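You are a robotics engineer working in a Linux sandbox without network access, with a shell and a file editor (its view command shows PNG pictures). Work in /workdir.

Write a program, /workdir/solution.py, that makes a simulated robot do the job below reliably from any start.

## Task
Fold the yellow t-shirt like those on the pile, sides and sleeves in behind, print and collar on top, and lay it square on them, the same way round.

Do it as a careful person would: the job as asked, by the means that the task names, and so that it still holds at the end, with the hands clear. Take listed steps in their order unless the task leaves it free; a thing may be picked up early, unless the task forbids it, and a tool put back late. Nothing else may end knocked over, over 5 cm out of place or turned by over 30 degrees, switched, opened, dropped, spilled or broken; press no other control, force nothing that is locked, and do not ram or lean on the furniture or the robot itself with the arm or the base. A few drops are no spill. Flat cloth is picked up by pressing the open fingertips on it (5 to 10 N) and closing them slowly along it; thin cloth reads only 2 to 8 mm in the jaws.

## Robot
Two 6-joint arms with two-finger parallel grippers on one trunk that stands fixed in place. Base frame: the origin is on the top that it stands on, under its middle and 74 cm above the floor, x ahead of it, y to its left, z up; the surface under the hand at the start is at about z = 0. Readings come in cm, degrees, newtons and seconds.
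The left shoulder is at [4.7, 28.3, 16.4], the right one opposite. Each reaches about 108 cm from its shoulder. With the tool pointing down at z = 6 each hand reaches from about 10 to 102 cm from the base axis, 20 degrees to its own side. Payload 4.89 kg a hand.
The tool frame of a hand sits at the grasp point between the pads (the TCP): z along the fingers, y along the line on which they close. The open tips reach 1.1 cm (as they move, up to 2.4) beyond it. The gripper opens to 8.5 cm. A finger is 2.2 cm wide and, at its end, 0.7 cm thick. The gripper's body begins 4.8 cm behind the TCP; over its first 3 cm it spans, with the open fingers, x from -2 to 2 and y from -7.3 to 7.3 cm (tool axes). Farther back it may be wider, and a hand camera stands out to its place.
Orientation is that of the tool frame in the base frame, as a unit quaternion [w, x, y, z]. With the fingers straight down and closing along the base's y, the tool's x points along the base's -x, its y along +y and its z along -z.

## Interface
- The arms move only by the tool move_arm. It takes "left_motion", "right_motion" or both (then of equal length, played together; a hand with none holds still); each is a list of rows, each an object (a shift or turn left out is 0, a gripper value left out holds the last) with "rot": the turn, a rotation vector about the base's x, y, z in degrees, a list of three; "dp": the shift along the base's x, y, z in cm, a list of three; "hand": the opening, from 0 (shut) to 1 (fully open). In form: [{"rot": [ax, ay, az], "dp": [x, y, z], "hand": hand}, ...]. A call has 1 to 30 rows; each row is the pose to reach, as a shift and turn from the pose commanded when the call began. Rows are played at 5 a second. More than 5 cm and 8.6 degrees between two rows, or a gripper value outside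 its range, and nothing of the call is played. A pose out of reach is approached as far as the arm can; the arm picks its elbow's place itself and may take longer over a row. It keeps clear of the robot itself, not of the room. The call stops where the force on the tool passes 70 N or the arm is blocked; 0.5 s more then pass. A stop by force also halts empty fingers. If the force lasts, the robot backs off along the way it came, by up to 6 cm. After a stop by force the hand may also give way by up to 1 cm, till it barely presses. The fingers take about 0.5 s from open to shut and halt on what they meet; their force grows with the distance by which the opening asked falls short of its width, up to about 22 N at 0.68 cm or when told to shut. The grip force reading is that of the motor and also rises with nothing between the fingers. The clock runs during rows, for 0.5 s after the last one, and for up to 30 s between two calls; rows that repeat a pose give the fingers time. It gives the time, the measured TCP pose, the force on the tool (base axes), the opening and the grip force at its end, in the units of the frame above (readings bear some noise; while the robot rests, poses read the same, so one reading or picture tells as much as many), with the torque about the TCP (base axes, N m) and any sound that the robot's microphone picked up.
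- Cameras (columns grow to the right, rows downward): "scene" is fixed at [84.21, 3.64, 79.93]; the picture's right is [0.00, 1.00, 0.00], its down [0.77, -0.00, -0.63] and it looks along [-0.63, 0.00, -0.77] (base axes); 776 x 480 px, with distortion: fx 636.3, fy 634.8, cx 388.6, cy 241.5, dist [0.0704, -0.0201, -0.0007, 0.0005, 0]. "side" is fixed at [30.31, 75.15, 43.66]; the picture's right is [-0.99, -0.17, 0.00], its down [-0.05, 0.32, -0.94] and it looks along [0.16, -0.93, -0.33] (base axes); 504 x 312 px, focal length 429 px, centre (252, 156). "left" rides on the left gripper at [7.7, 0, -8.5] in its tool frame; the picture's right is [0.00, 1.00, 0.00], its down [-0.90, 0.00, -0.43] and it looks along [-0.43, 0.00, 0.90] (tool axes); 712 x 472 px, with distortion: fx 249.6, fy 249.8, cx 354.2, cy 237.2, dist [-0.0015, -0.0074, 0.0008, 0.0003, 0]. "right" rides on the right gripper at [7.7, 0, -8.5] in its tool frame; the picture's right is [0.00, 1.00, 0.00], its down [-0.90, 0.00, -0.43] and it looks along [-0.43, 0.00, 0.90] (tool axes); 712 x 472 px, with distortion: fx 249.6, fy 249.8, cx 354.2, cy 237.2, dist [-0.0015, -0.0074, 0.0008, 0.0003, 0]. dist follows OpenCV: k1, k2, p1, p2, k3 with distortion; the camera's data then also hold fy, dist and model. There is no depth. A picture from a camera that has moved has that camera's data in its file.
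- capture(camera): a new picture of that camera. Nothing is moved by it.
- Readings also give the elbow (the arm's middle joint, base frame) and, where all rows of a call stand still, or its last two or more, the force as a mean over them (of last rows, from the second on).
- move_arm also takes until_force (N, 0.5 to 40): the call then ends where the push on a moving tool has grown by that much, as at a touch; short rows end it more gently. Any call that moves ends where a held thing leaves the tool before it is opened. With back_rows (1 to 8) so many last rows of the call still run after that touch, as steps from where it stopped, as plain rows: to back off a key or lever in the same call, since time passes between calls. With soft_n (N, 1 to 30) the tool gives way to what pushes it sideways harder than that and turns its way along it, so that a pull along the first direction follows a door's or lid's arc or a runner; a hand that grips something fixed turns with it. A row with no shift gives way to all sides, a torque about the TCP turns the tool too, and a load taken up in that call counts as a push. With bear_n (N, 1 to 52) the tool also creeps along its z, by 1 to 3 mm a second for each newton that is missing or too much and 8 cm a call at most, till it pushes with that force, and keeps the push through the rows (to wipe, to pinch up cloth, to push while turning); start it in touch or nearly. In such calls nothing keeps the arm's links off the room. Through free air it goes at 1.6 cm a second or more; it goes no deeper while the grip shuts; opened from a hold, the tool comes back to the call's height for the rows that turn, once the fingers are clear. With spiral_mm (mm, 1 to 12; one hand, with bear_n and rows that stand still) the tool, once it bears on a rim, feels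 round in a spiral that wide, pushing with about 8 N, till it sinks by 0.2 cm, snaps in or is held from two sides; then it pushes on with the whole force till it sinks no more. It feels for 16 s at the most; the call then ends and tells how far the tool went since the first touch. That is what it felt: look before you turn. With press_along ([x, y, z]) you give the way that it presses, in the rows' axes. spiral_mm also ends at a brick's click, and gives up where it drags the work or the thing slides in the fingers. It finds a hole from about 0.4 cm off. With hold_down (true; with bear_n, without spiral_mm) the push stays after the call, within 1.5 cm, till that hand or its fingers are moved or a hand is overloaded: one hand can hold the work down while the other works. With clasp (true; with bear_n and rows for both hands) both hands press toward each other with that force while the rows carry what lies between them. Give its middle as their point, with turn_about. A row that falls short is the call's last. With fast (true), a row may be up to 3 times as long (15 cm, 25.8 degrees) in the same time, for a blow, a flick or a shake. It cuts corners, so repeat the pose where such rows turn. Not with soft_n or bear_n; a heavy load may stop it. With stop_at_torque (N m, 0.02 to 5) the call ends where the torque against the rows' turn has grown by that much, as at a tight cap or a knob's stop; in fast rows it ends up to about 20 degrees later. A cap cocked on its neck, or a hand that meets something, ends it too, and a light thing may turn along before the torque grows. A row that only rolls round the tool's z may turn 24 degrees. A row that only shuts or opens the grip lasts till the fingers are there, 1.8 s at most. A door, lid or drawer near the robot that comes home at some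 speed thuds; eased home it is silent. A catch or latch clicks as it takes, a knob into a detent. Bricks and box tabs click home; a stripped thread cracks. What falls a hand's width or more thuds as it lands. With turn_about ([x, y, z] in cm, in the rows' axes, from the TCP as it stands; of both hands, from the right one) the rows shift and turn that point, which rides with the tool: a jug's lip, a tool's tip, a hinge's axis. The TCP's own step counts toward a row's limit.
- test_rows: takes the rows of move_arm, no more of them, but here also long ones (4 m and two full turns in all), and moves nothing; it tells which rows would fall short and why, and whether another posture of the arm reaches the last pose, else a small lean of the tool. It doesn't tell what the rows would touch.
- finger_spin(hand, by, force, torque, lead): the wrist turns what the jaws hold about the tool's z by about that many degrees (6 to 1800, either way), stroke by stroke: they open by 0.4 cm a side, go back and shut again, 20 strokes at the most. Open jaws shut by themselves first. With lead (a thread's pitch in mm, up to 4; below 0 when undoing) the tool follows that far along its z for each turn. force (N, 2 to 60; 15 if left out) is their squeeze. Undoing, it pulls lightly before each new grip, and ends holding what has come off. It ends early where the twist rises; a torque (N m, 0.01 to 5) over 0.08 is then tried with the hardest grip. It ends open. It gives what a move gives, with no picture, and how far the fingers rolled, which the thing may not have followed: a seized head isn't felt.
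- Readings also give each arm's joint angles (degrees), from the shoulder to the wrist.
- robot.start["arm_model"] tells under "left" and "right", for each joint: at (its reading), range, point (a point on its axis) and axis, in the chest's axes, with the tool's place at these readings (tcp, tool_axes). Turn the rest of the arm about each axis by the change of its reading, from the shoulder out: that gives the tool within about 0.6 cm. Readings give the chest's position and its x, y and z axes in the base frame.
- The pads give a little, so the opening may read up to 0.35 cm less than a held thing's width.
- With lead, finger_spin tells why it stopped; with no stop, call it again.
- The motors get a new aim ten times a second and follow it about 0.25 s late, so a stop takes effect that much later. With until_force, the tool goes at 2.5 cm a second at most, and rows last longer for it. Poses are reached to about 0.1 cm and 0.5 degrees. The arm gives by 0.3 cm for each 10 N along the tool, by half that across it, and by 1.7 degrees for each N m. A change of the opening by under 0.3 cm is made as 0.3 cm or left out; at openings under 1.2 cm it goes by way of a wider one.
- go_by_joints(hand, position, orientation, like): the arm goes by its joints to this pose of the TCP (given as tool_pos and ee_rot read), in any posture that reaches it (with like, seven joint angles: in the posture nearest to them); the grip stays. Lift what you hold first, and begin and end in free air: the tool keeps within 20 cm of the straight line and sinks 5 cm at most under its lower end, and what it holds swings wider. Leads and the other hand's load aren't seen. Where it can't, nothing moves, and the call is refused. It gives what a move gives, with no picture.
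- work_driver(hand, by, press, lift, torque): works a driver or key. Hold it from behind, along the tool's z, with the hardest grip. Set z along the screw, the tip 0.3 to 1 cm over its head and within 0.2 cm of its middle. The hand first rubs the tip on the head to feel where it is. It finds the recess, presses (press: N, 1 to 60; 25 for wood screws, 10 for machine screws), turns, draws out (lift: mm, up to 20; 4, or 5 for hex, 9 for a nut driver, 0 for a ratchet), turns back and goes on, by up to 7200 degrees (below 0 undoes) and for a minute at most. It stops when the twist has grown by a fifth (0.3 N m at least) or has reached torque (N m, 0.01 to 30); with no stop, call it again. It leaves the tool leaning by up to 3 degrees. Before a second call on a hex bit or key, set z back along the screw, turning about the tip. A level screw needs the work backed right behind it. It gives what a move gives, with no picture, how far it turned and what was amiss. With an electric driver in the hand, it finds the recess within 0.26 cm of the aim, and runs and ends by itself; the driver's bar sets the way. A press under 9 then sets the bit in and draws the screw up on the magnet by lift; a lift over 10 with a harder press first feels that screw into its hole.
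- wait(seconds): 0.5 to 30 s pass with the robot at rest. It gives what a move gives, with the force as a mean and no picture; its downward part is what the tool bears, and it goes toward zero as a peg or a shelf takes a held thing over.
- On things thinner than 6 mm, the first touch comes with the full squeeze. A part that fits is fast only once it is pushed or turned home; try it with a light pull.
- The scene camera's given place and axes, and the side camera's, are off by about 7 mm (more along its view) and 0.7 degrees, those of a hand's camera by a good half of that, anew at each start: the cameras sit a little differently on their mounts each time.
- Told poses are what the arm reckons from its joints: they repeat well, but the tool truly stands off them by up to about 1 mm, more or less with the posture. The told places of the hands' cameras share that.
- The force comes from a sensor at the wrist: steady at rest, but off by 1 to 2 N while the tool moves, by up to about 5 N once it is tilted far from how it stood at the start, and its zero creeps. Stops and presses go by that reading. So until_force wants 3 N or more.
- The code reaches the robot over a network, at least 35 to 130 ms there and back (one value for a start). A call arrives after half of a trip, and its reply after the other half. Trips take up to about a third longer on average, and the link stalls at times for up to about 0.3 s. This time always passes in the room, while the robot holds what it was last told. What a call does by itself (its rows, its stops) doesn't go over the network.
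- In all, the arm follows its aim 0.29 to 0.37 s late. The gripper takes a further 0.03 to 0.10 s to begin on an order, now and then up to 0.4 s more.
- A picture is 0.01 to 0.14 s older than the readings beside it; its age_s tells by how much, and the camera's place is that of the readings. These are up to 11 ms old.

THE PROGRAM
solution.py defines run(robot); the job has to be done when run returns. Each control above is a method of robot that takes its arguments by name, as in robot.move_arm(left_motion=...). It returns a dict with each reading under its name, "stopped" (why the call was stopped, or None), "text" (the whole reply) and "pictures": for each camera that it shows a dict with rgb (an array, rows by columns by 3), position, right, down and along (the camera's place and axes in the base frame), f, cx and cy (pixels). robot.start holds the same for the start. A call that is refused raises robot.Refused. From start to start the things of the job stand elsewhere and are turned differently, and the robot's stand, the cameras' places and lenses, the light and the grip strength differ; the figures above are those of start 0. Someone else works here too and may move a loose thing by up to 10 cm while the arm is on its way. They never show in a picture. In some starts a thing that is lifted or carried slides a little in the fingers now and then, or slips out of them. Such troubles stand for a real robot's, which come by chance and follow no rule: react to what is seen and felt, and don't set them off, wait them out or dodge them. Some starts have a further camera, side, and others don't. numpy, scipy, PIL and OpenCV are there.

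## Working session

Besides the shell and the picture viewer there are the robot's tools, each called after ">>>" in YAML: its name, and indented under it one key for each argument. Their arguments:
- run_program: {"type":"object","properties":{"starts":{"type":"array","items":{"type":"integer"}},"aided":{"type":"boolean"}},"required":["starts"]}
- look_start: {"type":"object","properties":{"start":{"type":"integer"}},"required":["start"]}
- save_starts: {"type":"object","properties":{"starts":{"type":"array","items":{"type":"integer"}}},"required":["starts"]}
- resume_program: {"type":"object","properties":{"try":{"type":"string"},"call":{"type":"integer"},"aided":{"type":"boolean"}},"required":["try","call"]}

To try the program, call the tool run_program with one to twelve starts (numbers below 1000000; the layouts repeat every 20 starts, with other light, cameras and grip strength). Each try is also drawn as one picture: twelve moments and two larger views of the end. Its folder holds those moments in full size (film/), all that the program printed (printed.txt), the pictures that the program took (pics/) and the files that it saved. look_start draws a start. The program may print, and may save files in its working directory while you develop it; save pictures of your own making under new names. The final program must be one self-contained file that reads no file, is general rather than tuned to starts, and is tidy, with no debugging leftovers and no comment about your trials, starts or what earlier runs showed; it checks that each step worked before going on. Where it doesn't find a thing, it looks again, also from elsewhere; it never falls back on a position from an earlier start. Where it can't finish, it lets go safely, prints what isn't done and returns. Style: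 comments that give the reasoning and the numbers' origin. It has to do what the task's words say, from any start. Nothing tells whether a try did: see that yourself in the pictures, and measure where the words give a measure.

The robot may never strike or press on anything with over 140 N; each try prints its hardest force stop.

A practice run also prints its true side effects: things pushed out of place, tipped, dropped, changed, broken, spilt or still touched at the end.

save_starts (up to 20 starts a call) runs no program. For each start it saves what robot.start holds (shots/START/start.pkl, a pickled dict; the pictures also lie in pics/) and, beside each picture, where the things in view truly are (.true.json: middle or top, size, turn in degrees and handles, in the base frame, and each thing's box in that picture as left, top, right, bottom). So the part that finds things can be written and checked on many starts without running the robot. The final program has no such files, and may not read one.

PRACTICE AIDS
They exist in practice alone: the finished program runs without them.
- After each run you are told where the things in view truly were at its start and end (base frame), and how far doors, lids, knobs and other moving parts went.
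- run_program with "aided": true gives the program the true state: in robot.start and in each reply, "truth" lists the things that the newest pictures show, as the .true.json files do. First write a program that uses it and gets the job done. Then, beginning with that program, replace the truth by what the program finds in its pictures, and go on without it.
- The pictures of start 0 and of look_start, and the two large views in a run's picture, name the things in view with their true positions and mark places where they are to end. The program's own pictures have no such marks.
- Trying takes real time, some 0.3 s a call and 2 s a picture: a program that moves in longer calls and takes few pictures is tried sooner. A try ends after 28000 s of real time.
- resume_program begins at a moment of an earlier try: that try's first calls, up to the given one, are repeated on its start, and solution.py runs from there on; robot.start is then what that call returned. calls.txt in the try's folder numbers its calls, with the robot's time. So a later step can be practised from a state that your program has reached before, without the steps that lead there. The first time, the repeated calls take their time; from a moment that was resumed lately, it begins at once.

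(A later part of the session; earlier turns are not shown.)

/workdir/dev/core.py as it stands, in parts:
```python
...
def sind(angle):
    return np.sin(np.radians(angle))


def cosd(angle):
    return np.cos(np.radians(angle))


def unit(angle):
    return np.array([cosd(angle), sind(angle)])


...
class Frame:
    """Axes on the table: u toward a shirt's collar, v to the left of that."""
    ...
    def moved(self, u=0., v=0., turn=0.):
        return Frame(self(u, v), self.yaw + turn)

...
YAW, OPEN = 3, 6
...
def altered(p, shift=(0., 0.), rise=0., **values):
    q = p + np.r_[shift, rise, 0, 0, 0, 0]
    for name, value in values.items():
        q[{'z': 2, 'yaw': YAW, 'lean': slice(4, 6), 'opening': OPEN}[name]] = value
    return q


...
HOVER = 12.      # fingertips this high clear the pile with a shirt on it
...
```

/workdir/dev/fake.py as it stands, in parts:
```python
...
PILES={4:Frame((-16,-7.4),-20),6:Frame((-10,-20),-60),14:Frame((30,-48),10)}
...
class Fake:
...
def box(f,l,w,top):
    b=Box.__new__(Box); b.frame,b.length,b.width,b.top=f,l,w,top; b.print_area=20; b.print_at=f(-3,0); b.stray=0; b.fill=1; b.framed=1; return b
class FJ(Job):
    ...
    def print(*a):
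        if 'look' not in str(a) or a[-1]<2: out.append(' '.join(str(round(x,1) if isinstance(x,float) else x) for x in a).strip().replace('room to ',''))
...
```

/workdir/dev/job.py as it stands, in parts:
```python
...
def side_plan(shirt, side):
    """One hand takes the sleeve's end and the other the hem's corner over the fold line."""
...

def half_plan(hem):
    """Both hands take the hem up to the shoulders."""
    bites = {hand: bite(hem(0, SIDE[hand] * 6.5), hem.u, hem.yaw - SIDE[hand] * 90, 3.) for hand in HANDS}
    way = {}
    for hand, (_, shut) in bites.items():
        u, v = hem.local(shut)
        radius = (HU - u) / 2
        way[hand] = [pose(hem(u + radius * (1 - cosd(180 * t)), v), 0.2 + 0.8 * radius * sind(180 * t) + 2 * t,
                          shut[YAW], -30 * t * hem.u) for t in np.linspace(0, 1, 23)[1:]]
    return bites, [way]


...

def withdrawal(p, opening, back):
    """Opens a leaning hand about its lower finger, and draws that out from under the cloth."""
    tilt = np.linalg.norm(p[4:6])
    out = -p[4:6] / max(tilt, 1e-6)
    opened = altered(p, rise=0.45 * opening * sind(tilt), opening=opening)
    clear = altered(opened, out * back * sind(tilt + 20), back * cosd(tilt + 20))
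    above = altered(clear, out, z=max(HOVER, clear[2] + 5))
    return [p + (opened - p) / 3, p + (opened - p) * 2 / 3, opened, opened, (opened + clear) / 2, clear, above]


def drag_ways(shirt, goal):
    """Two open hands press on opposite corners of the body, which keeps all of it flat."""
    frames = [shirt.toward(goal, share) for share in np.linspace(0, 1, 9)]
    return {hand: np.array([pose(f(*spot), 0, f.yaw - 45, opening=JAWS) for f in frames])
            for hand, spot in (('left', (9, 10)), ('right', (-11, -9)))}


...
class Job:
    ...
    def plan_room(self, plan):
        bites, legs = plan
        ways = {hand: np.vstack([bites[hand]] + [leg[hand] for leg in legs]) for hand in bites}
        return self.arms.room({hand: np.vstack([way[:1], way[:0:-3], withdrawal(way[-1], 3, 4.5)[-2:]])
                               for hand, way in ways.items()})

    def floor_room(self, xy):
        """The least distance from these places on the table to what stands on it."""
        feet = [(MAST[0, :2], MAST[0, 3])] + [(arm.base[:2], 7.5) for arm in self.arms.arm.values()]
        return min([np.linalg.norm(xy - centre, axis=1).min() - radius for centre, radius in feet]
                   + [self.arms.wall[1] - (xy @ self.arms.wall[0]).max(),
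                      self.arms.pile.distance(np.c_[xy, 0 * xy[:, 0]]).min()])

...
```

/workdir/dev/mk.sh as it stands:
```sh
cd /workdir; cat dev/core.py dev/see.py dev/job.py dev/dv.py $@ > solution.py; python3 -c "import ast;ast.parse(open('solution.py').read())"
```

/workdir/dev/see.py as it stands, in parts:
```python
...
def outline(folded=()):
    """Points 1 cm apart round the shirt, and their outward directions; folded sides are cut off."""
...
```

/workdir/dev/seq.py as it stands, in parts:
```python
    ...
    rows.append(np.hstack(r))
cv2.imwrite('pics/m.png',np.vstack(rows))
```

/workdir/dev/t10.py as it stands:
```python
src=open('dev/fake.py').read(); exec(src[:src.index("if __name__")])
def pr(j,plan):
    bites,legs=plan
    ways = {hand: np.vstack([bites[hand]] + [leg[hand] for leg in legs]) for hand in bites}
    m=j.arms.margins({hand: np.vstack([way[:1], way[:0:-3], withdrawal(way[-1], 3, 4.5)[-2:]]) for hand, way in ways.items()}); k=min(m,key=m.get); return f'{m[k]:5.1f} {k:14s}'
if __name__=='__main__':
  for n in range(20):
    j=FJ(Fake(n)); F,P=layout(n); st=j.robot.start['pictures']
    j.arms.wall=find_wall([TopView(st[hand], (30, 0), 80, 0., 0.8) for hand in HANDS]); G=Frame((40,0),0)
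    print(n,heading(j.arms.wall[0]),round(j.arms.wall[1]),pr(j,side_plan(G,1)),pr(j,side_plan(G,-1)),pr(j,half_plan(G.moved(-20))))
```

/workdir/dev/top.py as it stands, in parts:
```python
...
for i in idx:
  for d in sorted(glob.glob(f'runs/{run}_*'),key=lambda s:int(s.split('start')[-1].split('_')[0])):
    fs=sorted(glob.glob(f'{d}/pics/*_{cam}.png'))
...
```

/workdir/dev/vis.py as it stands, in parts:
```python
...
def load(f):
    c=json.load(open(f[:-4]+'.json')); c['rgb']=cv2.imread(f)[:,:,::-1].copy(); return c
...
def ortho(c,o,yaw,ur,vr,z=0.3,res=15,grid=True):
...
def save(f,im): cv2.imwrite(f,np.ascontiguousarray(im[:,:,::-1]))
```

```bash
cd /workdir; python3 - <<'E'
s=open('dev/job.py').read()
a=s.index("def withdrawal("); b=s.index("def drag_ways")
s=s[:a]+'''def withdrawal(p, opening, back):
    """Opens a leaning hand about its lower finger, and swings that out from under the cloth."""
    across = unit(p[YAW] + 90)
    tilt, out = abs(p[4:6] @ across), -np.sign(p[4:6] @ across) * across
    opened = altered(p, rise=0.45 * opening * sind(tilt), opening=opening)
    shift = out * back * sind(tilt + 20)
    clear = altered(opened, shift, back * cosd(tilt + 20), lean=p[4:6] + 2.2 * shift)      # the wrist stays put
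    above = altered(clear, out, z=max(HOVER, clear[2] + 5), lean=clear[4:6] + 2.2 * out)
    return [p + (opened - p) / 3, p + (opened - p) * 2 / 3, opened, opened, (opened + clear) / 2, clear, above]


'''+s[b:]
s=s.replace("def half_plan(hem):","def half_plan(hem, tilt=30):").replace("shut[YAW], -30 * t * hem.u)","shut[YAW], -tilt * t * hem.u)")
open('dev/job.py','w').write(s)
E
python3 dev/t10.py | sed -n '4p;10p;14p'
cat > dev/t11.py <<'E'
src=open('dev/t10.py').read(); exec(src[:src.rindex("if __name__")])
j=FJ(Fake(4)); j.arms.wall=(unit(-45),float(sys.argv[1])); j.arms.pile=box(PILES[4],20,18,4); rim=outline()[0][::3]; res=[]
for x in range(16,50,3):
  for y in range(-6,40,3):
    for yaw in range(-90,91,10):
        G=Frame((x,y),yaw); f=j.floor_room(G(*rim.T))
        if f<2: continue
        a=j.plan_room(side_plan(G,1))
        if a<-2: continue
        b=j.plan_room(side_plan(G,-1))
        if b<-2: continue
        res.append((round(min(a,b),1),x,y,yaw,pr(j,side_plan(G,1)),pr(j,side_plan(G,-1)),pr(j,half_plan(G.moved(-20))),pr(j,half_plan(G.moved(-20),15)),round(f,1)))
for r in sorted(res,reverse=True)[:22]: print(*r)
E
export OMP_NUM_THREADS=1; python3 dev/t11.py 53 > /tmp/a.txt & python3 dev/t11.py 58 > /tmp/b.txt; wait; cat /tmp/a.txt; echo; cat /tmp/b.txt
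```

```text
3 0.0 73   3.2 right mast       3.2 left mast        0.9 left wall     
9 1.0 73   3.2 right mast       3.2 left mast        0.6 left wall     
13 0.0 77   3.2 right mast       3.2 left mast        1.4 other arm     
-0.1 40 12 -20   2.4 right mast      -0.1 right wall      -8.6 right wall      -3.5 right wall     11.4
-0.2 40 15 -20   2.3 other arm       -0.2 left own arm    -7.0 right wall      -1.9 right wall     12.5
-0.4 43 15 -20   2.7 other arm       -0.4 right wall      -8.9 right wall      -3.7 right wall     13.2
-0.4 37 18 40  -0.2 other arm       -0.4 other arm       -3.0 right reach      1.4 other arm      14.3
-0.6 37 6 -30  -0.6 other arm        0.5 right wall      -9.5 right wall      -4.3 right wall     7.2
-0.7 43 18 -20   2.0 other arm       -0.7 right reach     -7.3 right wall      -2.1 right wall     15.3
-0.7 40 9 -30  -0.7 other arm        0.2 right wall     -10.0 right wall      -4.7 right wall     11.0
-1.0 43 18 -10   1.5 other arm       -1.0 left reach      -6.5 right wall      -1.7 right wall     13.4
-1.0 43 12 -30  -1.0 other arm       -0.1 right wall     -10.4 right wall      -5.1 right wall     11.0
-1.0 37 9 -20   0.7 right mast      -1.0 left reach      -8.2 right wall      -3.2 right wall     7.9
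-1.2 46 24 50   2.2 other arm       -1.2 right wall     -14.7 right reach     -7.4 right reach    14.9
-1.2 37 9 -30  -1.2 other arm        1.2 left mast       -8.1 right wall      -2.9 right wall     8.2
-1.2 31 3 -10  -0.7 right mast      -1.2 left mast       -6.9 right wall      -4.6 right mast     4.7
-1.3 43 24 50   0.3 other arm       -1.3 other arm      -12.9 right reach     -5.6 right reach    16.6
-1.3 40 12 -30  -1.3 other arm        1.7 right wall      -8.6 right wall      -3.3 right wall     12.3
-1.3 40 6 -30  -0.2 other arm       -1.3 right wall     -11.4 right wall      -6.1 right wall     8.8
-1.4 46 15 -30  -1.4 other arm       -0.4 right wall     -10.8 right wall      -5.4 right wall     11.0
-1.4 40 9 -20   2.7 right mast      -1.4 right wall     -10.1 right wall      -5.0 right wall     10.8
-1.4 31 -6 -30  -0.6 other arm       -1.4 left mast      -10.5 right wall      -5.4 right wall     4.6
-1.6 43 15 -30  -1.6 other arm        1.4 right wall      -8.9 right wall      -3.6 right wall     13.1
-1.6 43 9 -30  -0.3 other arm       -1.6 right wall     -11.9 right wall      -6.6 right wall     8.8
-1.7 37 12 -30  -1.7 other arm        0.2 left own arm    -6.7 right wall      -1.5 right wall     9.8

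3.0 43 12 -20   3.3 other arm        3.0 left reach      -5.5 right wall      -0.3 right wall     14.3
1.8 43 15 -20   2.7 other arm        1.8 right reach     -3.9 right wall       1.3 right wall     15.3
1.8 43 9 -20   3.5 other arm        1.8 right wall      -7.0 right wall      -1.8 right wall     13.8
1.4 46 12 -20   3.2 other arm        1.4 right wall      -7.4 right wall      -2.1 right wall     14.0
1.3 40 9 -20   2.7 right mast       1.3 left mast       -5.1 right wall       0.0 right wall     10.8
1.3 37 12 30   1.4 other arm        1.3 right wall       1.4 other arm        1.4 other arm      12.8
1.2 43 18 40   2.1 other arm        1.2 right wall      -6.7 right reach      0.5 right reach    16.1
1.1 37 6 0   1.1 other arm        1.2 right wall      -2.9 right wall       1.4 right wall     11.7
1.0 46 21 40   1.9 other arm        1.0 right wall     -10.8 right reach     -3.6 right reach    16.1
1.0 37 -3 -20   2.0 right mast       1.0 right wall      -8.9 right wall      -3.6 right wall     9.7
0.8 40 6 -10   4.4 other arm        0.8 right wall      -6.0 right wall      -1.2 right wall     12.0
0.7 37 9 10   0.7 other arm        1.0 right wall       0.8 right wall       1.4 other arm      12.7
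0.7 37 3 -10   2.1 right mast       0.7 left mast       -5.7 right wall      -0.9 right wall     10.7
0.6 43 12 -10   4.3 other arm        0.6 left reach      -4.8 right wall       0.0 right wall     14.2
0.6 43 6 -20   3.8 other arm        0.6 right wall      -8.5 right wall      -3.3 right wall     11.8
0.6 43 3 -30   1.0 other arm        0.6 right wall      -9.7 right wall      -4.4 right wall     9.6
0.5 40 9 0   0.9 other arm        0.5 left reach      -3.1 right wall       1.1 right wall     12.5
0.4 40 18 40   0.4 other arm        0.7 other arm       -4.8 right reach      1.4 other arm      16.9
0.4 40 12 -20   2.4 right mast       0.4 left reach      -3.6 right wall       1.4 left reach     11.4
0.4 40 3 -30   0.4 other arm        0.5 left mast       -7.8 right wall      -2.5 right wall     9.9
0.4 37 0 -10   0.9 right mast       0.4 right wall      -7.1 right wall      -2.3 right wall     9.9
0.3 43 9 -10   4.6 other arm        0.3 right wall      -6.4 right wall      -1.5 right wall     12.0
```

```bash
cd /workdir; sh dev/mk.sh
```

```text
(no output)
```

>>> run_program:
  starts: [0,1,2,3,5,7,8,9,10,11,12,13]
  aided: true

```text
start 0: the program ran to its end; ended at 166 s after 93 calls; force stops 0; side effects: none; picture: runs/019_start0/film.png
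truly, at the start (base frame, cm): yellow t-shirt middle [39.6, 5.7, 0.2], its own corners (two of the hem, then the upper outer ends) [[22.8, -13.4, 0.2], [16.3, 16.0, 0.3], [44.5, 30.4, 0.3], [54.4, -14.6, 0.3]], the middle of its top edge [57.2, 9.6, 0.2], 100% lying open; folded yellow t-shirt middle [42.8, -33.2, 3.0], turned -118.0 degrees; folded yellow t-shirt middle [42.5, -34.0, 1.0], turned -121.0 degrees; silk primula pot middle [74.0, 52.8, 6.5], turned -90.0 degrees
truly, at the end (base frame, cm): yellow t-shirt middle [42.2, -33.2, 5.5], its own corners (two of the hem, then the upper outer ends) [[52.8, -33.0, 5.2], [47.4, -42.3, 5.6], [45.7, -30.6, 5.7], [43.0, -36.7, 4.8]], the middle of its top edge [49.9, -37.9, 4.8], 26% lying open; folded yellow t-shirt middle [42.8, -33.2, 3.0], turned -118.0 degrees; folded yellow t-shirt middle [42.5, -34.0, 1.0], turned -121.0 degrees

start 1: the program ran to its end; ended at 176 s after 100 calls; force stops 0; side effects: none; picture: runs/019_start1/film.png
truly, at the start (base frame, cm): yellow t-shirt middle [37.3, 14.2, 0.2], its own corners (two of the hem, then the upper outer ends) [[17.0, -1.1, 0.2], [16.6, 29.0, 0.3], [47.1, 37.3, 0.3], [47.7, -8.7, 0.3]], the middle of its top edge [55.3, 14.4, 0.2], 100% lying open; silk primula pot middle [74.0, 62.8, 6.5], turned -90.0 degrees; folded yellow t-shirt middle [46.0, -28.3, 3.0], turned -96.0 degrees; folded yellow t-shirt middle [46.5, -29.0, 1.0], turned -98.0 degrees
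truly, at the end (base frame, cm): yellow t-shirt middle [45.6, -28.4, 5.6], its own corners (two of the hem, then the upper outer ends) [[55.1, -23.9, 5.0], [54.4, -33.7, 5.8], [47.2, -24.3, 5.4], [46.9, -31.8, 5.1]], the middle of its top edge [54.2, -29.5, 4.7], 25% lying open; folded yellow t-shirt middle [46.0, -28.3, 3.0], turned -96.0 degrees; folded yellow t-shirt middle [46.5, -29.0, 1.0], turned -98.0 degrees

start 2: the program ran to its end; ended at 164 s after 93 calls; force stops 0; side effects: none; picture: runs/019_start2/film.png
truly, at the start (base frame, cm): yellow t-shirt middle [47.3, -4.5, 0.2], its own corners (two of the hem, then the upper outer ends) [[29.5, -22.7, 0.2], [24.6, 7.0, 0.3], [53.5, 19.8, 0.3], [61.0, -25.6, 0.3]], the middle of its top edge [65.0, -1.6, 0.2], 100% lying open; folded yellow t-shirt middle [43.8, -39.1, 3.0], turned -107.0 degrees; folded yellow t-shirt middle [43.9, -39.9, 1.0], turned -109.0 degrees
truly, at the end (base frame, cm): yellow t-shirt middle [43.3, -39.1, 5.5], its own corners (two of the hem, then the upper outer ends) [[53.3, -36.4, 5.2], [50.6, -47.1, 5.1], [46.7, -39.4, 5.0], [44.8, -42.0, 5.5]], the middle of its top edge [51.2, -42.7, 5.2], 25% lying open; folded yellow t-shirt middle [43.8, -39.1, 3.0], turned -107.0 degrees; folded yellow t-shirt middle [43.9, -39.9, 1.0], turned -109.0 degrees

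start 3: the program ran to its end; ended at 190 s after 100 calls; force stops 0; side effects: none; picture: runs/019_start3/film.png
truly, at the start (base frame, cm): yellow t-shirt middle [33.3, -5.9, 0.2], its own corners (two of the hem, then the upper outer ends) [[13.4, -21.8, 0.2], [12.2, 8.3, 0.3], [42.4, 17.5, 0.3], [44.3, -28.5, 0.3]], the middle of its top edge [51.3, -5.1, 0.2], 100% lying open; silk primula pot middle [64.0, 47.8, 6.5], turned -90.0 degrees; folded yellow t-shirt middle [33.2, -44.9, 3.0], turned -63.0 degrees; folded yellow t-shirt middle [34.0, -45.1, 1.0], turned -66.0 degrees
truly, at the end (base frame, cm): yellow t-shirt middle [33.3, -45.3, 5.8], its own corners (two of the hem, then the upper outer ends) [[41.9, -50.5, 5.0], [33.0, -53.2, 5.6], [36.9, -44.8, 6.1], [31.9, -48.7, 4.9]], the middle of its top edge [37.0, -52.6, 4.8], 23% lying open; folded yellow t-shirt middle [33.2, -44.9, 3.0], turned -63.0 degrees; folded yellow t-shirt middle [34.0, -45.1, 1.0], turned -66.0 degrees; silk primula pot middle [64.0, 47.8, 6.5], turned -90.0 degrees

start 5: the program ran to its end; ended at 175 s after 94 calls; force stops 0; side effects: none; picture: runs/019_start5/film.png
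truly, at the start (base frame, cm): yellow t-shirt middle [44.4, 11.2, 0.2], its own corners (two of the hem, then the upper outer ends) [[23.4, -3.2, 0.2], [24.4, 26.9, 0.3], [55.3, 33.8, 0.3], [53.7, -12.2, 0.3]], the middle of its top edge [62.4, 10.6, 0.2], 100% lying open; folded yellow t-shirt middle [28.3, -36.3, 3.0], turned -78.0 degrees
truly, at the end (base frame, cm): yellow t-shirt middle [28.0, -37.0, 5.6], its own corners (two of the hem, then the upper outer ends) [[35.8, -30.5, 5.1], [37.2, -39.9, 5.0], [27.8, -32.4, 5.8], [30.3, -40.5, 5.5]], the middle of its top edge [36.8, -35.7, 4.8], 25% lying open; folded yellow t-shirt middle [28.3, -36.3, 3.0], turned -78.0 degrees; folded yellow t-shirt middle [29.0, -36.4, 1.0], turned -81.0 degrees

start 7: the program ran to its end; ended at 182 s after 99 calls; force stops 0; side effects: none; picture: runs/019_start7/film.png
truly, at the start (base frame, cm): yellow t-shirt middle [38.5, 11.8, 0.2], its own corners (two of the hem, then the upper outer ends) [[18.3, -3.6, 0.2], [17.7, 26.5, 0.3], [48.1, 35.0, 0.3], [49.0, -11.0, 0.3]], the middle of its top edge [56.5, 12.2, 0.2], 100% lying open; silk primula pot middle [74.0, 62.8, 6.5], turned -90.0 degrees; folded yellow t-shirt middle [36.2, -30.7, 3.0], turned -94.0 degrees; folded yellow t-shirt middle [36.7, -31.4, 1.0], turned -97.0 degrees
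truly, at the end (base frame, cm): yellow t-shirt middle [35.7, -30.9, 5.5], its own corners (two of the hem, then the upper outer ends) [[44.8, -26.2, 5.1], [43.5, -36.1, 5.1], [37.6, -27.3, 5.3], [38.4, -33.6, 4.7]], the middle of its top edge [44.9, -31.6, 4.9], 27% lying open; folded yellow t-shirt middle [36.2, -30.7, 3.0], turned -94.0 degrees; folded yellow t-shirt middle [36.7, -31.4, 1.0], turned -97.0 degrees

start 8: the program ran to its end; ended at 104 s after 60 calls; force stops 0; side effects: none; picture: runs/019_start8/film.png
truly, at the start (base frame, cm): yellow t-shirt middle [38.3, 2.0, 0.2], its own corners (two of the hem, then the upper outer ends) [[20.2, -15.9, 0.2], [15.8, 13.9, 0.3], [44.9, 26.2, 0.3], [51.6, -19.3, 0.3]], the middle of its top edge [56.1, 4.6, 0.2], 100% lying open; silk primula pot middle [74.0, 52.8, 6.5], turned -90.0 degrees; folded yellow t-shirt middle [27.9, -30.0, 3.0], turned -54.0 degrees; folded yellow t-shirt middle [28.6, -30.6, 1.0], turned -57.0 degrees
truly, at the end (base frame, cm): yellow t-shirt middle [47.6, 3.0, 1.2], its own corners (two of the hem, then the upper outer ends) [[57.1, 0.2, 0.8], [55.7, 8.1, 0.7], [50.2, -0.8, 1.0], [50.1, 7.0, 0.9]], the middle of its top edge [57.8, 4.7, 0.2], 29% lying open

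start 9: the program ran to its end; ended at 192 s after 100 calls; force stops 0; side effects: none; picture: runs/019_start9/film.png
truly, at the start (base frame, cm): yellow t-shirt middle [32.0, -5.3, 0.2], its own corners (two of the hem, then the upper outer ends) [[13.7, -23.0, 0.2], [9.6, 6.8, 0.2], [38.9, 18.8, 0.3], [45.1, -26.8, 0.3]], the middle of its top edge [49.8, -2.9, 0.2], 100% lying open; folded yellow t-shirt middle [34.7, -49.1, 3.0], turned -71.0 degrees; folded yellow t-shirt middle [35.4, -49.1, 1.0], turned -74.0 degrees; silk primula pot middle [64.0, 42.8, 6.5], turned -90.0 degrees
truly, at the end (base frame, cm): yellow t-shirt middle [34.9, -49.7, 5.8], its own corners (two of the hem, then the upper outer ends) [[43.4, -56.1, 5.1], [34.2, -58.3, 5.1], [38.9, -51.7, 6.2], [33.9, -51.5, 5.7]], the middle of its top edge [37.7, -57.5, 4.9], 24% lying open; folded yellow t-shirt middle [34.7, -49.1, 3.0], turned -71.0 degrees; folded yellow t-shirt middle [35.4, -49.1, 1.0], turned -74.0 degrees; silk primula pot middle [64.0, 42.8, 6.5], turned -90.0 degrees

start 10: the program ran to its end; ended at 168 s after 93 calls; force stops 0; side effects: none; picture: runs/019_start10/film.png
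truly, at the start (base frame, cm): yellow t-shirt middle [42.0, 3.9, 0.2], its own corners (two of the hem, then the upper outer ends) [[28.0, -17.3, 0.2], [17.6, 10.9, 0.3], [43.6, 29.0, 0.3], [59.5, -14.3, 0.3]], the middle of its top edge [59.0, 10.1, 0.2], 100% lying open; folded yellow t-shirt middle [51.5, -39.5, 3.0], turned -110.0 degrees; silk primula pot middle [74.0, 52.8, 6.5], turned -90.0 degrees; folded yellow t-shirt middle [51.5, -40.4, 1.0], turned -112.0 degrees
truly, at the end (base frame, cm): yellow t-shirt middle [51.0, -38.9, 5.9], its own corners (two of the hem, then the upper outer ends) [[58.2, -38.4, 5.7], [58.8, -44.5, 5.1], [55.0, -35.3, 7.2], [46.6, -38.4, 5.2]], the middle of its top edge [59.6, -41.6, 5.4], 21% lying open; folded yellow t-shirt middle [51.5, -39.5, 3.0], turned -110.0 degrees; folded yellow t-shirt middle [51.5, -40.4, 1.0], turned -112.0 degrees

start 11: the program ran to its end; ended at 14 s after 15 calls; force stops 0; side effects: none; picture: runs/019_start11/film.png
truly, at the start (base frame, cm): yellow t-shirt middle [30.5, -2.8, 0.2], its own corners (two of the hem, then the upper outer ends) [[8.1, -14.9, 0.2], [12.2, 14.9, 0.3], [43.6, 18.7, 0.3], [37.4, -26.9, 0.3]], the middle of its top edge [48.3, -5.2, 0.2], 100% lying open; folded yellow t-shirt middle [39.1, -39.0, 3.0], turned -99.0 degrees; silk primula pot middle [69.0, 47.8, 6.5], turned -90.0 degrees; folded yellow t-shirt middle [39.5, -39.8, 1.0], turned -101.0 degrees
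truly, at the end (base frame, cm): yellow t-shirt middle [30.5, -2.8, 0.2], its own corners (two of the hem, then the upper outer ends) [[8.1, -14.9, 0.2], [12.2, 14.9, 0.3], [43.6, 18.7, 0.3], [37.4, -26.9, 0.3]], the middle of its top edge [48.3, -5.2, 0.2], 100% lying open

start 12: the program ran to its end; ended at 197 s after 100 calls; force stops 0; side effects: none; picture: runs/019_start12/film.png
truly, at the start (base frame, cm): yellow t-shirt middle [40.7, 9.4, 0.2], its own corners (two of the hem, then the upper outer ends) [[16.9, 0.3, 0.2], [24.9, 29.4, 0.2], [56.6, 28.9, 0.3], [44.3, -15.5, 0.3]], the middle of its top edge [58.0, 4.6, 0.2], 100% lying open; silk primula pot middle [74.0, 57.8, 6.5], turned -90.0 degrees; folded yellow t-shirt middle [27.3, -23.9, 3.0], turned -117.0 degrees; folded yellow t-shirt middle [27.1, -24.8, 1.0], turned -120.0 degrees
truly, at the end (base frame, cm): yellow t-shirt middle [27.4, -24.1, 5.5], its own corners (two of the hem, then the upper outer ends) [[27.9, -34.1, 5.1], [18.1, -28.6, 5.0], [28.2, -26.2, 5.0], [25.2, -25.6, 4.7]], the middle of its top edge [22.7, -31.7, 4.7], 27% lying open; folded yellow t-shirt middle [27.3, -23.9, 3.0], turned -117.0 degrees; folded yellow t-shirt middle [27.1, -24.8, 1.0], turned -120.0 degrees

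start 13: the program ran to its end; ended at 186 s after 100 calls; force stops 0; side effects: none; picture: runs/019_start13/film.png
truly, at the start (base frame, cm): yellow t-shirt middle [32.6, -3.3, 0.2], its own corners (two of the hem, then the upper outer ends) [[10.5, -15.9, 0.2], [14.0, 14.1, 0.3], [45.3, 18.5, 0.3], [40.0, -27.3, 0.3]], the middle of its top edge [50.5, -5.3, 0.2], 100% lying open; folded yellow t-shirt middle [34.9, -45.0, 3.0], turned -83.0 degrees; folded yellow t-shirt middle [35.6, -45.2, 1.0], turned -85.0 degrees
truly, at the end (base frame, cm): yellow t-shirt middle [34.5, -45.0, 5.5], its own corners (two of the hem, then the upper outer ends) [[42.8, -38.7, 5.2], [44.2, -50.6, 5.0], [36.6, -42.1, 5.1], [37.6, -46.5, 4.7]], the middle of its top edge [43.6, -44.7, 5.0], 27% lying open; folded yellow t-shirt middle [34.9, -45.0, 3.0], turned -83.0 degrees; folded yellow t-shirt middle [35.6, -45.2, 1.0], turned -85.0 degrees; silk primula pot middle [69.0, 42.8, 6.5], turned -90.0 degrees
```

```bash
cd /workdir; cut -c1-230 runs/019_start0/log.txt | grep -v 'room to look'; for s in 8 11; do echo == $s; tail -22 runs/019_start$s/log.txt | cut -c1-200; done
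```

```text
   wall (array([1., 0.]), 82.79999999999953)
   rough [38.95  6.09] 11.11 0.92 0.02
   places [(361, array([ 49.41, -31.97])), (665, array([ 45.8 , -33.16]))]
[3.9] travel | l [28.  36.  22.  -0.1] F[ 0.4 -0.1  0. ] w2.96 | r [ 51.9 -33.1  24.2   0.1] F[-0.4  0.8  0.1] w8.52
   SEE box [ 42.15 -33.28] -29.15 18.05 16.38 0.34 0.95 0.99 14.96 [-2.02  1.65]
      true pile [0.5 0.4 3. ] 1.15
      true pile [ 0.7 -0.5  1. ] -1.85
   SEE pile [ 42.15 -33.28] -29.15
      true pile [0.5 0.4 3. ] 1.15
      true pile [ 0.7 -0.5  1. ] -1.85
[8.5] travel | l [28.  36.  22.  -0.1] F[ 0.1  0.5 -0.5] w2.96 | r [ 40.1   0.1  34.1 -78.8] F[ 0.2  0.1 -0.5] w8.52
   SEE shirt [38.92  6.06] 11.73 0.92 0.0
      true own [-19.7 -15.8   0.2] [-20.1  14.3   0.3] [10.4 22.7  0.3] [ 11.  -23.4   0.3] neck [18.6 -0.3  0.2] c [ 0.6 -0.5  0.2] top 0.8
[19.2] travel | l [27.9 36.  22.  -0.1] F[ 0.   0.3 -0.1] w2.96 | r [ 37.7  12.1  34.2 101.6] F[-0.1 -0.5  0.2] w8.52
   SEE shirt [39.13  5.14] 12.23 0.91 0.0
      true own [-19.9 -14.7   0.2] [-20.   15.5   0.3] [10.6 23.6  0.3] [ 10.7 -22.5   0.3] neck [18.6  0.5  0.2] c [0.6 0.5 0.2] top 0.8
   camera error [-0.11  0.46]
   room to fold 3.4
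   goal [39.02  5.6 ] 11.98
[24.2] travel | l [28.  36.1 22.   0.3] F[ 0.   0.3 -0.1] w2.96 | r [45.1  6.8 34.1 12. ] F[-0.8  0.7  0.1] w8.52
   SEE shirt [38.95  5.57] 12.0 0.97 0.0
      true own [-19.7 -15.2   0.2] [-20.   14.9   0.3] [10.6 23.1  0.3] [ 10.9 -22.9   0.3] neck [18.7  0.1  0.2] c [ 0.7 -0.   0.2] top 0.8
[28.3] travel | l [42.6 28.4  4.9 42.7] F[0.2 0.  0.1] w3.55 | r [18.9 15.8  4.9 11.9] F[ 0.  -0.2  0.1] w3.49
[29.5] pinch | l [42.7 28.4  0.6 43.3] F[-0.4  0.1  0.4] w3.55 | r [18.9 15.7  0.6 12. ] F[0.  0.2 0.1] w3.49
[31.0] pinch | l [42.7 28.5  0.1 43.2] F[-1.3 -0.5  7.9] w3.6 | r [18.9 15.7  0.1 12. ] F[-0.8 -0.5  7.7] w3.55
[33.7] go | l [43.7 27.2  0.2 42.8] F[-1.2  1.9  6.4] w0.48 | r [19.2 14.4  0.2 12.1] F[-0.9  1.9  6.5] w0.32
[37.3] handle | l [ 48.1   6.5   1.3 -19. ] F[ 0.2 -0.1  1.3] w0.44 | r [20.6  7.5  1.2 12. ] F[ 1.2  1.3 -0.9] w0.32
[40.0] go | l [ 46.7   2.6  12.  -19. ] F[0.1 0.  0.6] w2.81 | r [21.5  3.1 11.9 12.2] F[ 0.4  1.2 -1.4] w2.81
[43.0] travel | l [28.  36.  22.   0.1] F[-0.2  0.   0.1] w3.08 | r [45.   6.9 34.1 12. ] F[-0.9  0.1  0.2] w8.48
   SEE shirt [38.64  5.86] 11.35 0.99 0.0
      true own [-19.7 -15.1   0.2] [-19.5   4.2   1. ] [10.5 -4.   1. ] [ 11.  -22.7   0.2] neck [18.4  0.5  0.2] c [ 0.5 -2.4  0.4] top 2.8
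[47.7] travel | l [ 24.2 -11.4   4.9  11.4] F[-0.1 -0.3  0.5] w3.4 | r [ 51.1 -13.7   4.9 -19.7] F[0.1 0.  0.1] w3.64
[48.8] pinch | l [ 24.3 -11.4   0.6  11.4] F[ 0.1  0.1 -0.3] w3.4 | r [ 51.  -13.7   0.6 -19.7] F[0.  0.1 0.1] w3.64
[50.4] pinch | l [ 24.3 -11.4   0.1  11.3] F[-1.6  1.   7.3] w3.49 | r [ 51.2 -13.5   0.  -19.7] F[-1.2  0.3  8.1] w3.72
[53.1] go | l [ 24.  -10.    0.2  11.3] F[ 0.5 -1.7  6.8] w0.44 | r [ 51.6 -12.3   0.3 -19.7] F[-0.5 -2.3  7.7] w0.36
[56.7] handle | l [22.5 -3.1  1.3 11.6] F[-1.   0.9 -1.4] w0.41 | r [47.4  8.7  1.2 42.2] F[-0.9 -1.5  0.7] w0.36
[59.5] go | l [21.6  1.3 12.  11.6] F[-0.8  0.7 -1.3] w2.81 | r [44.6 11.8 12.  42.4] F[-0.5 -0.4  0.2] w2.81
[62.4] travel | l [28.  36.  22.1 -0.1] F[-0.5  0.3  0. ] w3.13 | r [44.6  7.1 34.1 11.2] F[-0.7  0.8 -0.2] w8.52
   SEE box [37.61  5.74] 12.04 38.01 17.83 0.72 0.99 0.92 0.0 [0. 0.]
      true own [-18.5  -4.3   1.7] [-18.5   4.3   1. ] [11.  -3.9  0.6] [11.9  3.1  1.2] neck [18.9  0.5  0.2] c [ 1.2 -0.1  0.7] top 2.7
[67.6] travel | l [ 18.7   8.3   4.9 -78.1] F[ 0.  -0.1 -0.1] w3.72 | r [ 21.5  -4.4   4.9 102.1] F[-0.4 -0.2 -0.2] w3.81
[68.7] pinch | l [ 18.8   8.5   0.6 -78. ] F[-0.2  0.2  0.8] w3.72 | r [ 21.5  -4.4   0.6 102.1] F[-0.4 -0.3  0.4] w3.81
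[70.2] pinch | l [ 18.8   8.3   0.2 -77.9] F[-0.6  2.   7.8] w3.76 | r [ 21.5  -4.3   0.2 102. ] F[-0.2 -0.5  6.7] w3.88
[73.0] go | l [ 20.3   8.6   0.4 -77.9] F[-2.7 -0.8  8.2] w0.56 | r [ 23.   -3.9   0.4 101.9] F[-2.7  0.2  7.8] w0.41
[78.1] handle | l [ 49.5  15.    2.  -78.2] F[-0.9 -0.6  0.7] w0.48 | r [ 52.2   2.1   2.  101.9] F[-1.8  1.9  1.9] w0.36
[80.6] go | l [ 53.3  15.9  12.  -78. ] F[-0.6  0.   0.3] w2.75 | r [ 56.1   2.9  12.  102.1] F[-1.3  1.3 -0.1] w2.75
[84.4] travel | l [28.  36.  21.9 -0.1] F[ 0.4 -0.1 -0.3] w3.08 | r [53.   9.  24.1 12.1] F[-0.8  0.2 -0.2] w8.52
   SEE box [46.52  7.32] 13.36 19.49 18.03 0.53 0.97 0.94 0.0 [0. 0.]
      true own [ 7.8 -3.8  0.7] [6.9 4.9 1.1] [ 1.6 -3.7  0.5] [2.8 3.1 0.9] neck [9.5 0.4 0.2] c [-1.   0.2  1.2] top 3.5
   room to lay the shirt on the pile 6.3
   grip {'left': (40, 0, 0), 'right': (40, 0, 0)}
   room to turn the shirt over 2.0
   goal [48.  6.] -30.0
   room to spin the shirt 2.0
[88.0] travel | l [28.  35.9 22.  -0.1] F[ 0.1  0.2 -0.2] w3.08 | r [ 46.5   7.3   4.5 -17.8] F[-0.2  0.1  0.4] w8.48
[89.4] slide | l [28.  35.9 22.  -0.1] F[ 0.3 -0.1 -0.4] w3.08 | r [ 46.5   7.2   0.2 -17.8] F[-0.4 -0.2  0.3] w8.52
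[91.3] slide | l [28.  35.9 22.  -0.1] F[0.1 0.2 0.1] w3.08 | r [ 46.6   7.4  -0.5 -17.8] F[-1.5 -0.6  6.8] w8.57
[94.5] go | l [28.  35.9 22.  -0.1] F[ 0.2  0.  -0.3] w3.08 | r [47.3  6.7 -0.5 50.7] F[-0.9  0.9  8. ] w8.57
[97.6] go | l [28.  35.9 22.  -0.1] F[ 0.   0.  -0.2] w3.08 | r [ 48.1   5.9  -0.6 118.7] F[-0.9  0.5  8.4] w8.6
[99.1] go | l [28.  35.9 22.  -0.1] F[ 0.1  0.  -0.3] w3.08 | r [ 48.    5.9  11.7 118.9] F[-0.3 -0.3 -0.6] w8.52
[104.3] travel | l [28.  36.  22.   0.3] F[-0.2  0.  -0.3] w3.08 | r [ 53.3   3.   24.1 -29.9] F[-0.5  0.7  0.2] w8.52
   SEE box [48.01  5.95] 147.41 19.44 17.96 0.5 0.97 0.96 0.0 [0. 0.]
      true own [ 7.9 -3.8  0.6] [7.  4.8 0.8] [ 1.9 -3.6  0.5] [2.7 3.  0.9] neck [9.6 0.4 0.2] c [-0.9  0.1  1.1] top 3.4
   flip room 2.4
[110.9] travel | l [  45.4   15.9    6.1 -122.7] F[-0.7  0.8 -0.8] w7.36 | r [38.   4.1  6.1 57.4] F[ 0.4 -1.2 -0.1] w7.33
[112.1] pinch | l [  45.5   15.8    1.8 -122.7] F[-0.6  0.9 -1.1] w7.36 | r [37.9  4.1  1.8 57.4] F[ 0.2 -1.4 -0.2] w7.33
[113.6] pinch | l [  45.4   16.     0.7 -122.8] F[-2.3  3.   4.1] w7.48 | r [37.9  4.2  0.8 57.5] F[-2.5 -0.5  4.8] w7.45
[116.3] go | l [  47.9   14.4    0.6 -122.3] F[-3.5  1.5  9.1] w0.8 | r [40.2  2.6  0.7 57.3] F[-2.2 -0.1  9.7] w0.88
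[119.1] handle | l [  55.6    9.3   18.4 -122.4] F[-0.3 -0.2 -0.3] w0.68 | r [48.2 -2.6 18.3 57.6] F[-0.1  0.3 -0.4] w0.77
[121.4] handle | l [  42.    18.1   18.7 -122.9] F[ 0.1 -0.5 -0.5] w0.68 | r [34.4  6.4 18.7 57.1] F[ 0.2  0.2 -0.2] w0.77
[125.8] handle | l [  56.8    8.6    1.4 -122.3] F[-0.3 -1.6  6.5] w0.68 | r [49.4 -3.2  1.4 57.6] F[-0.5  2.   3.7] w0.77
[128.6] go | l [  60.9    6.1   11.8 -122.4] F[-0.2 -0.1  0.9] w3.04 | r [53.4 -5.9 11.9 57.4] F[-0.7  1.7 -0.1] w3.04
[133.1] travel | l [28.  36.  22.  -0.2] F[-0.3 -0.1 -0.1] w3.04 | r [ 47.5 -36.2  24.2 -29. ] F[-0.7  0.6  0.2] w8.52
   SEE box [ 42.41 -33.3 ] -29.47 18.02 16.4 0.33 0.95 0.98 15.76 [-1.93  1.56]
      true pile [0.3 0.3 3. ] 1.47
      true pile [ 0.4 -0.6  1. ] -1.53
[137.2] travel | l [28.  36.  22.   0.2] F[ 0.   0.3 -0.1] w3.04 | r [ 53.1   2.7  24.1 -32.6] F[-0.5 -0.1  0.3] w8.52
   SEE box [48.7   5.89] 324.61 17.9 17.69 0.26 0.98 0.87 13.0 [-2.21  1.31]
      true own [8.6 4.1 1.7] [ 7.3 -5.   1.3] [1.3 4.1 1.4] [ 1.6 -3.6  1. ] neck [ 8.7 -0.5  0.7] c [-0.4 -0.1  1.1] top 3.3
   room to carry the shirt 6.8
[141.5] travel | l [ 53.7  10.9   6.7 -35.7] F[-0.6 -0.1 -0.7] w5.88 | r [ 45.7  -0.5   6.8 -35.7] F[ 1.5 -0.1 -1.2] w5.85
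[142.6] pinch | l [ 53.7  10.9   2.4 -35.2] F[-0.3  0.  -0.5] w5.88 | r [ 45.6  -0.5   2.4 -35.7] F[ 1.7 -0.4 -1. ] w5.85
[144.2] pinch | l [ 53.9  11.    1.3 -35.6] F[0.  1.7 3.3] w6.0 | r [ 45.5  -0.6   1.2 -35. ] F[ 0.8 -2.2  2.3] w5.97
[146.9] go | l [ 52.6   9.3   0.6 -35.3] F[0.7 2.8 7.7] w0.8 | r [ 46.8   1.    0.6 -35.6] F[-1.1 -3.4  6.8] w0.83
[148.6] handle | l [ 52.5   9.3  10.8 -35.3] F[-1.2 -0.1 -1.4] w0.77 | r [ 46.8   1.1  10.8 -35.3] F[ 2.1 -0.4 -2.6] w0.77
[152.8] handle | l [ 46.  -29.6  11.2 -29.6] F[-1.2 -0.2 -1.7] w0.77 | r [ 40.9 -38.2  11.1 -29.5] F[ 2.2  0.5 -2. ] w0.77
[154.2] handle | l [ 46.4 -28.7   5.3 -29.6] F[-1.9 -1.  -0.5] w0.77 | r [ 40.6 -39.1   5.4 -29.3] F[ 3.   0.9 -0.8] w0.77
[156.8] go | l [ 48.6 -24.8  13.  -29.4] F[-1.  -0.2 -1. ] w2.84 | r [ 38.3 -43.   13.1 -29.1] F[ 1.4  0.  -1.3] w2.84
[161.0] travel | l [28.  36.  21.9 -0.1] F[-0.2  0.4 -0.2] w2.84 | r [ 47.8 -36.3  24.1 -29.7] F[-0.9  0.   0.2] w8.52
   SEE box [ 42.6  -33.59] -27.82 17.08 17.56 0.26 0.98 0.96 13.24 [-2.34  1.61]
      true own [8.8 5.3 5.2] [ 8.3 -5.5  5.6] [1.4 4.1 5.7] [ 1.8 -2.6  4.8] neck [ 8.5 -0.4  4.8] c [-0.5  0.2  5.5] top 8.1
      true pile [0.  0.4 3. ] -0.18
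      true pile [ 0.1 -0.4  1. ] -3.18
[166.1] travel | l [28.  45.  22.  -0.1] F[-0.2  0.  -0.2] w0.0 | r [  51.7  -16.8    7.  -119.4] F[-1.6  0.5  0.6] w8.52
real 897.54 cpu 3.84
== 8
[91.7] go | l [ 22.4   5.7   0.4 -81.5] F[-2.7 -1.   6.8] w0.53 | r [24.4 -7.2  0.4 98.6] F[-2.2 -0.8  7.9] w0.49
[96.8] handle | l [ 52.   10.1   2.  -81.3] F[ 0.1 -0.4 -0.9] w0.49 | r [53.9 -2.7  2.  98.7] F[-0.2  1.7  1.8] w0.43
[99.3] go | l [ 55.9  10.8  11.9 -81.1] F[ 0.2  0.1 -1.4] w2.81 | r [57.8 -2.1 12.  98.7] F[-0.6  1.   0.3] w2.81
   room to look 3.0
[103.0] travel | l [28.  36.  22.  -0.3] F[ 0.2 -0.2 -0.7] w3.07 | r [54.5  4.  24.1  8.7] F[ 0.1  0.1 -0.1] w8.51
   SEE box [48.37  3.01] 9.87 18.65 17.17 0.55 0.97 1.0 0.0 [0. 0.]
      true own [ 8.1 -4.3  0.8] [8.1 3.8 0.7] [ 1.2 -4.1  1. ] [2.4 3.6 0.9] neck [9.6 0.  0.2] c [-0.8  0.1  1.2] top 3.9
Traceback (most recent call last):
  File "solution.py", line 994, in run
    job = Job(robot); globals().get('setup', lambda j: 0)(job); job.do()
                                                                ~~~~~~^^
  File "solution.py", line 962, in do
    self.lay_on_pile(self.turn_over(self.turn_round(bundle)))
                                    ~~~~~~~~~~~~~~~^^^^^^^^
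  File "solution.py", line 910, in turn_round
    grip = self.roomiest(self.grips(pile), lambda found, _: found[1] + 0.5, 'lay the shirt on the pile')[0]
           ~~~~~~~~~~~~~^^^^^^^^^^^^^^^^^^^^^^^^^^^^^^^^^^^^^^^^^^^^^^^^^^^^^^^^^^^^^^^^^^^^^^^^^^^^^^^^
  File "solution.py", line 665, in roomiest
    raise Trouble('no room to ' + what)
<run_path>.Trouble: no room to lay the shirt on the pile

real 590.16 cpu 5.68
== 11
[9.0] travel | l [28.  36.  22.1 -0.1] F[ 0.3 -0.7  0.3] w3.01 | r [ 29.6  -9.2  34.1 -97.8] F[0.4 0.1 0.7] w8.51
   SEE shirt [30.26 -2.72] -8.1 0.36 0.0
      true own [-20.2 -15.2   0.2] [-20.4  14.9   0.3] [10.2 23.1  0.3] [ 10.5 -22.9   0.3] neck [18.2  0.1  0.2] c [ 0.2 -0.   0.2] top 0.8
   room to look 3.0
[12.4] travel | l [28.  36.  21.9  0.3] F[ 0.5 -0.1  0.6] w3.01 | r [ 33.5  -7.9  34.1 -58.1] F[0.1 0.3 0.2] w8.51
   SEE shirt [30.16 -2.54] -8.02 0.36 0.0
      true own [-20.1 -15.3   0.2] [-20.2  14.8   0.3] [10.3 22.9  0.3] [ 10.6 -23.1   0.3] neck [18.3 -0.1  0.2] c [ 0.4 -0.2  0.2] top 0.8
Traceback (most recent call last):
  File "solution.py", line 994, in run
    job = Job(robot); globals().get('setup', lambda j: 0)(job); job.do()
                                                                ~~~~~~^^
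  File "solution.py", line 960, in do
    shirt = self.make_room(self.calibrate(shirt))
                           ~~~~~~~~~~~~~~^^^^^^^
  File "solution.py", line 730, in calibrate
    first, _ = self.see_shirt(shirt, turn=-90)
               ~~~~~~~~~~~~~~^^^^^^^^^^^^^^^^^
  File "solution.py", line 726, in see_shirt
    raise Trouble("the shirt doesn't lie flat")
<run_path>.Trouble: the shirt doesn't lie flat

real 28.23 cpu 1.63
```

```bash
cd /workdir; cat > dev/fin.py <<'E'
import sys,glob,re; sys.path.insert(0,'dev')
from vis import *
# usage: fin.py run [which right picture from the end]: top views in the pile's frame
run=sys.argv[1]; idx=int(sys.argv[2]) if len(sys.argv)>2 else -2; z=float(sys.argv[3]) if len(sys.argv)>3 else 6; ims=[]
for d in sorted(glob.glob(f'runs/{run}_*'),key=lambda s:int(s.split('start')[-1])):
    m=re.findall(r'SEE pile \[\s*(\S+)\s+(\S+?)\s*\] (\S+)',open(d+'/log.txt').read())
    if not m: continue
    x,y,yaw=map(float,m[-1]); f=sorted(glob.glob(f'{d}/pics/*_right.png'))[idx]
    im=ortho(load(f),[x,y],yaw,(-14,14),(-14,14),z=z,res=11,grid=False); cv2.putText(im,d.split('start')[-1],(5,22),0,0.7,(255,255,255),2); ims.append(im)
while len(ims)%4: ims.append(np.zeros_like(ims[0]))
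save('pics/m.png',np.vstack([np.hstack(ims[i:i+4]) for i in range(0,len(ims),4)]))
E
python3 dev/fin.py 019 2 4; cp pics/m.png pics/m2.png; python3 dev/fin.py 019
```

```text
(no output)
```

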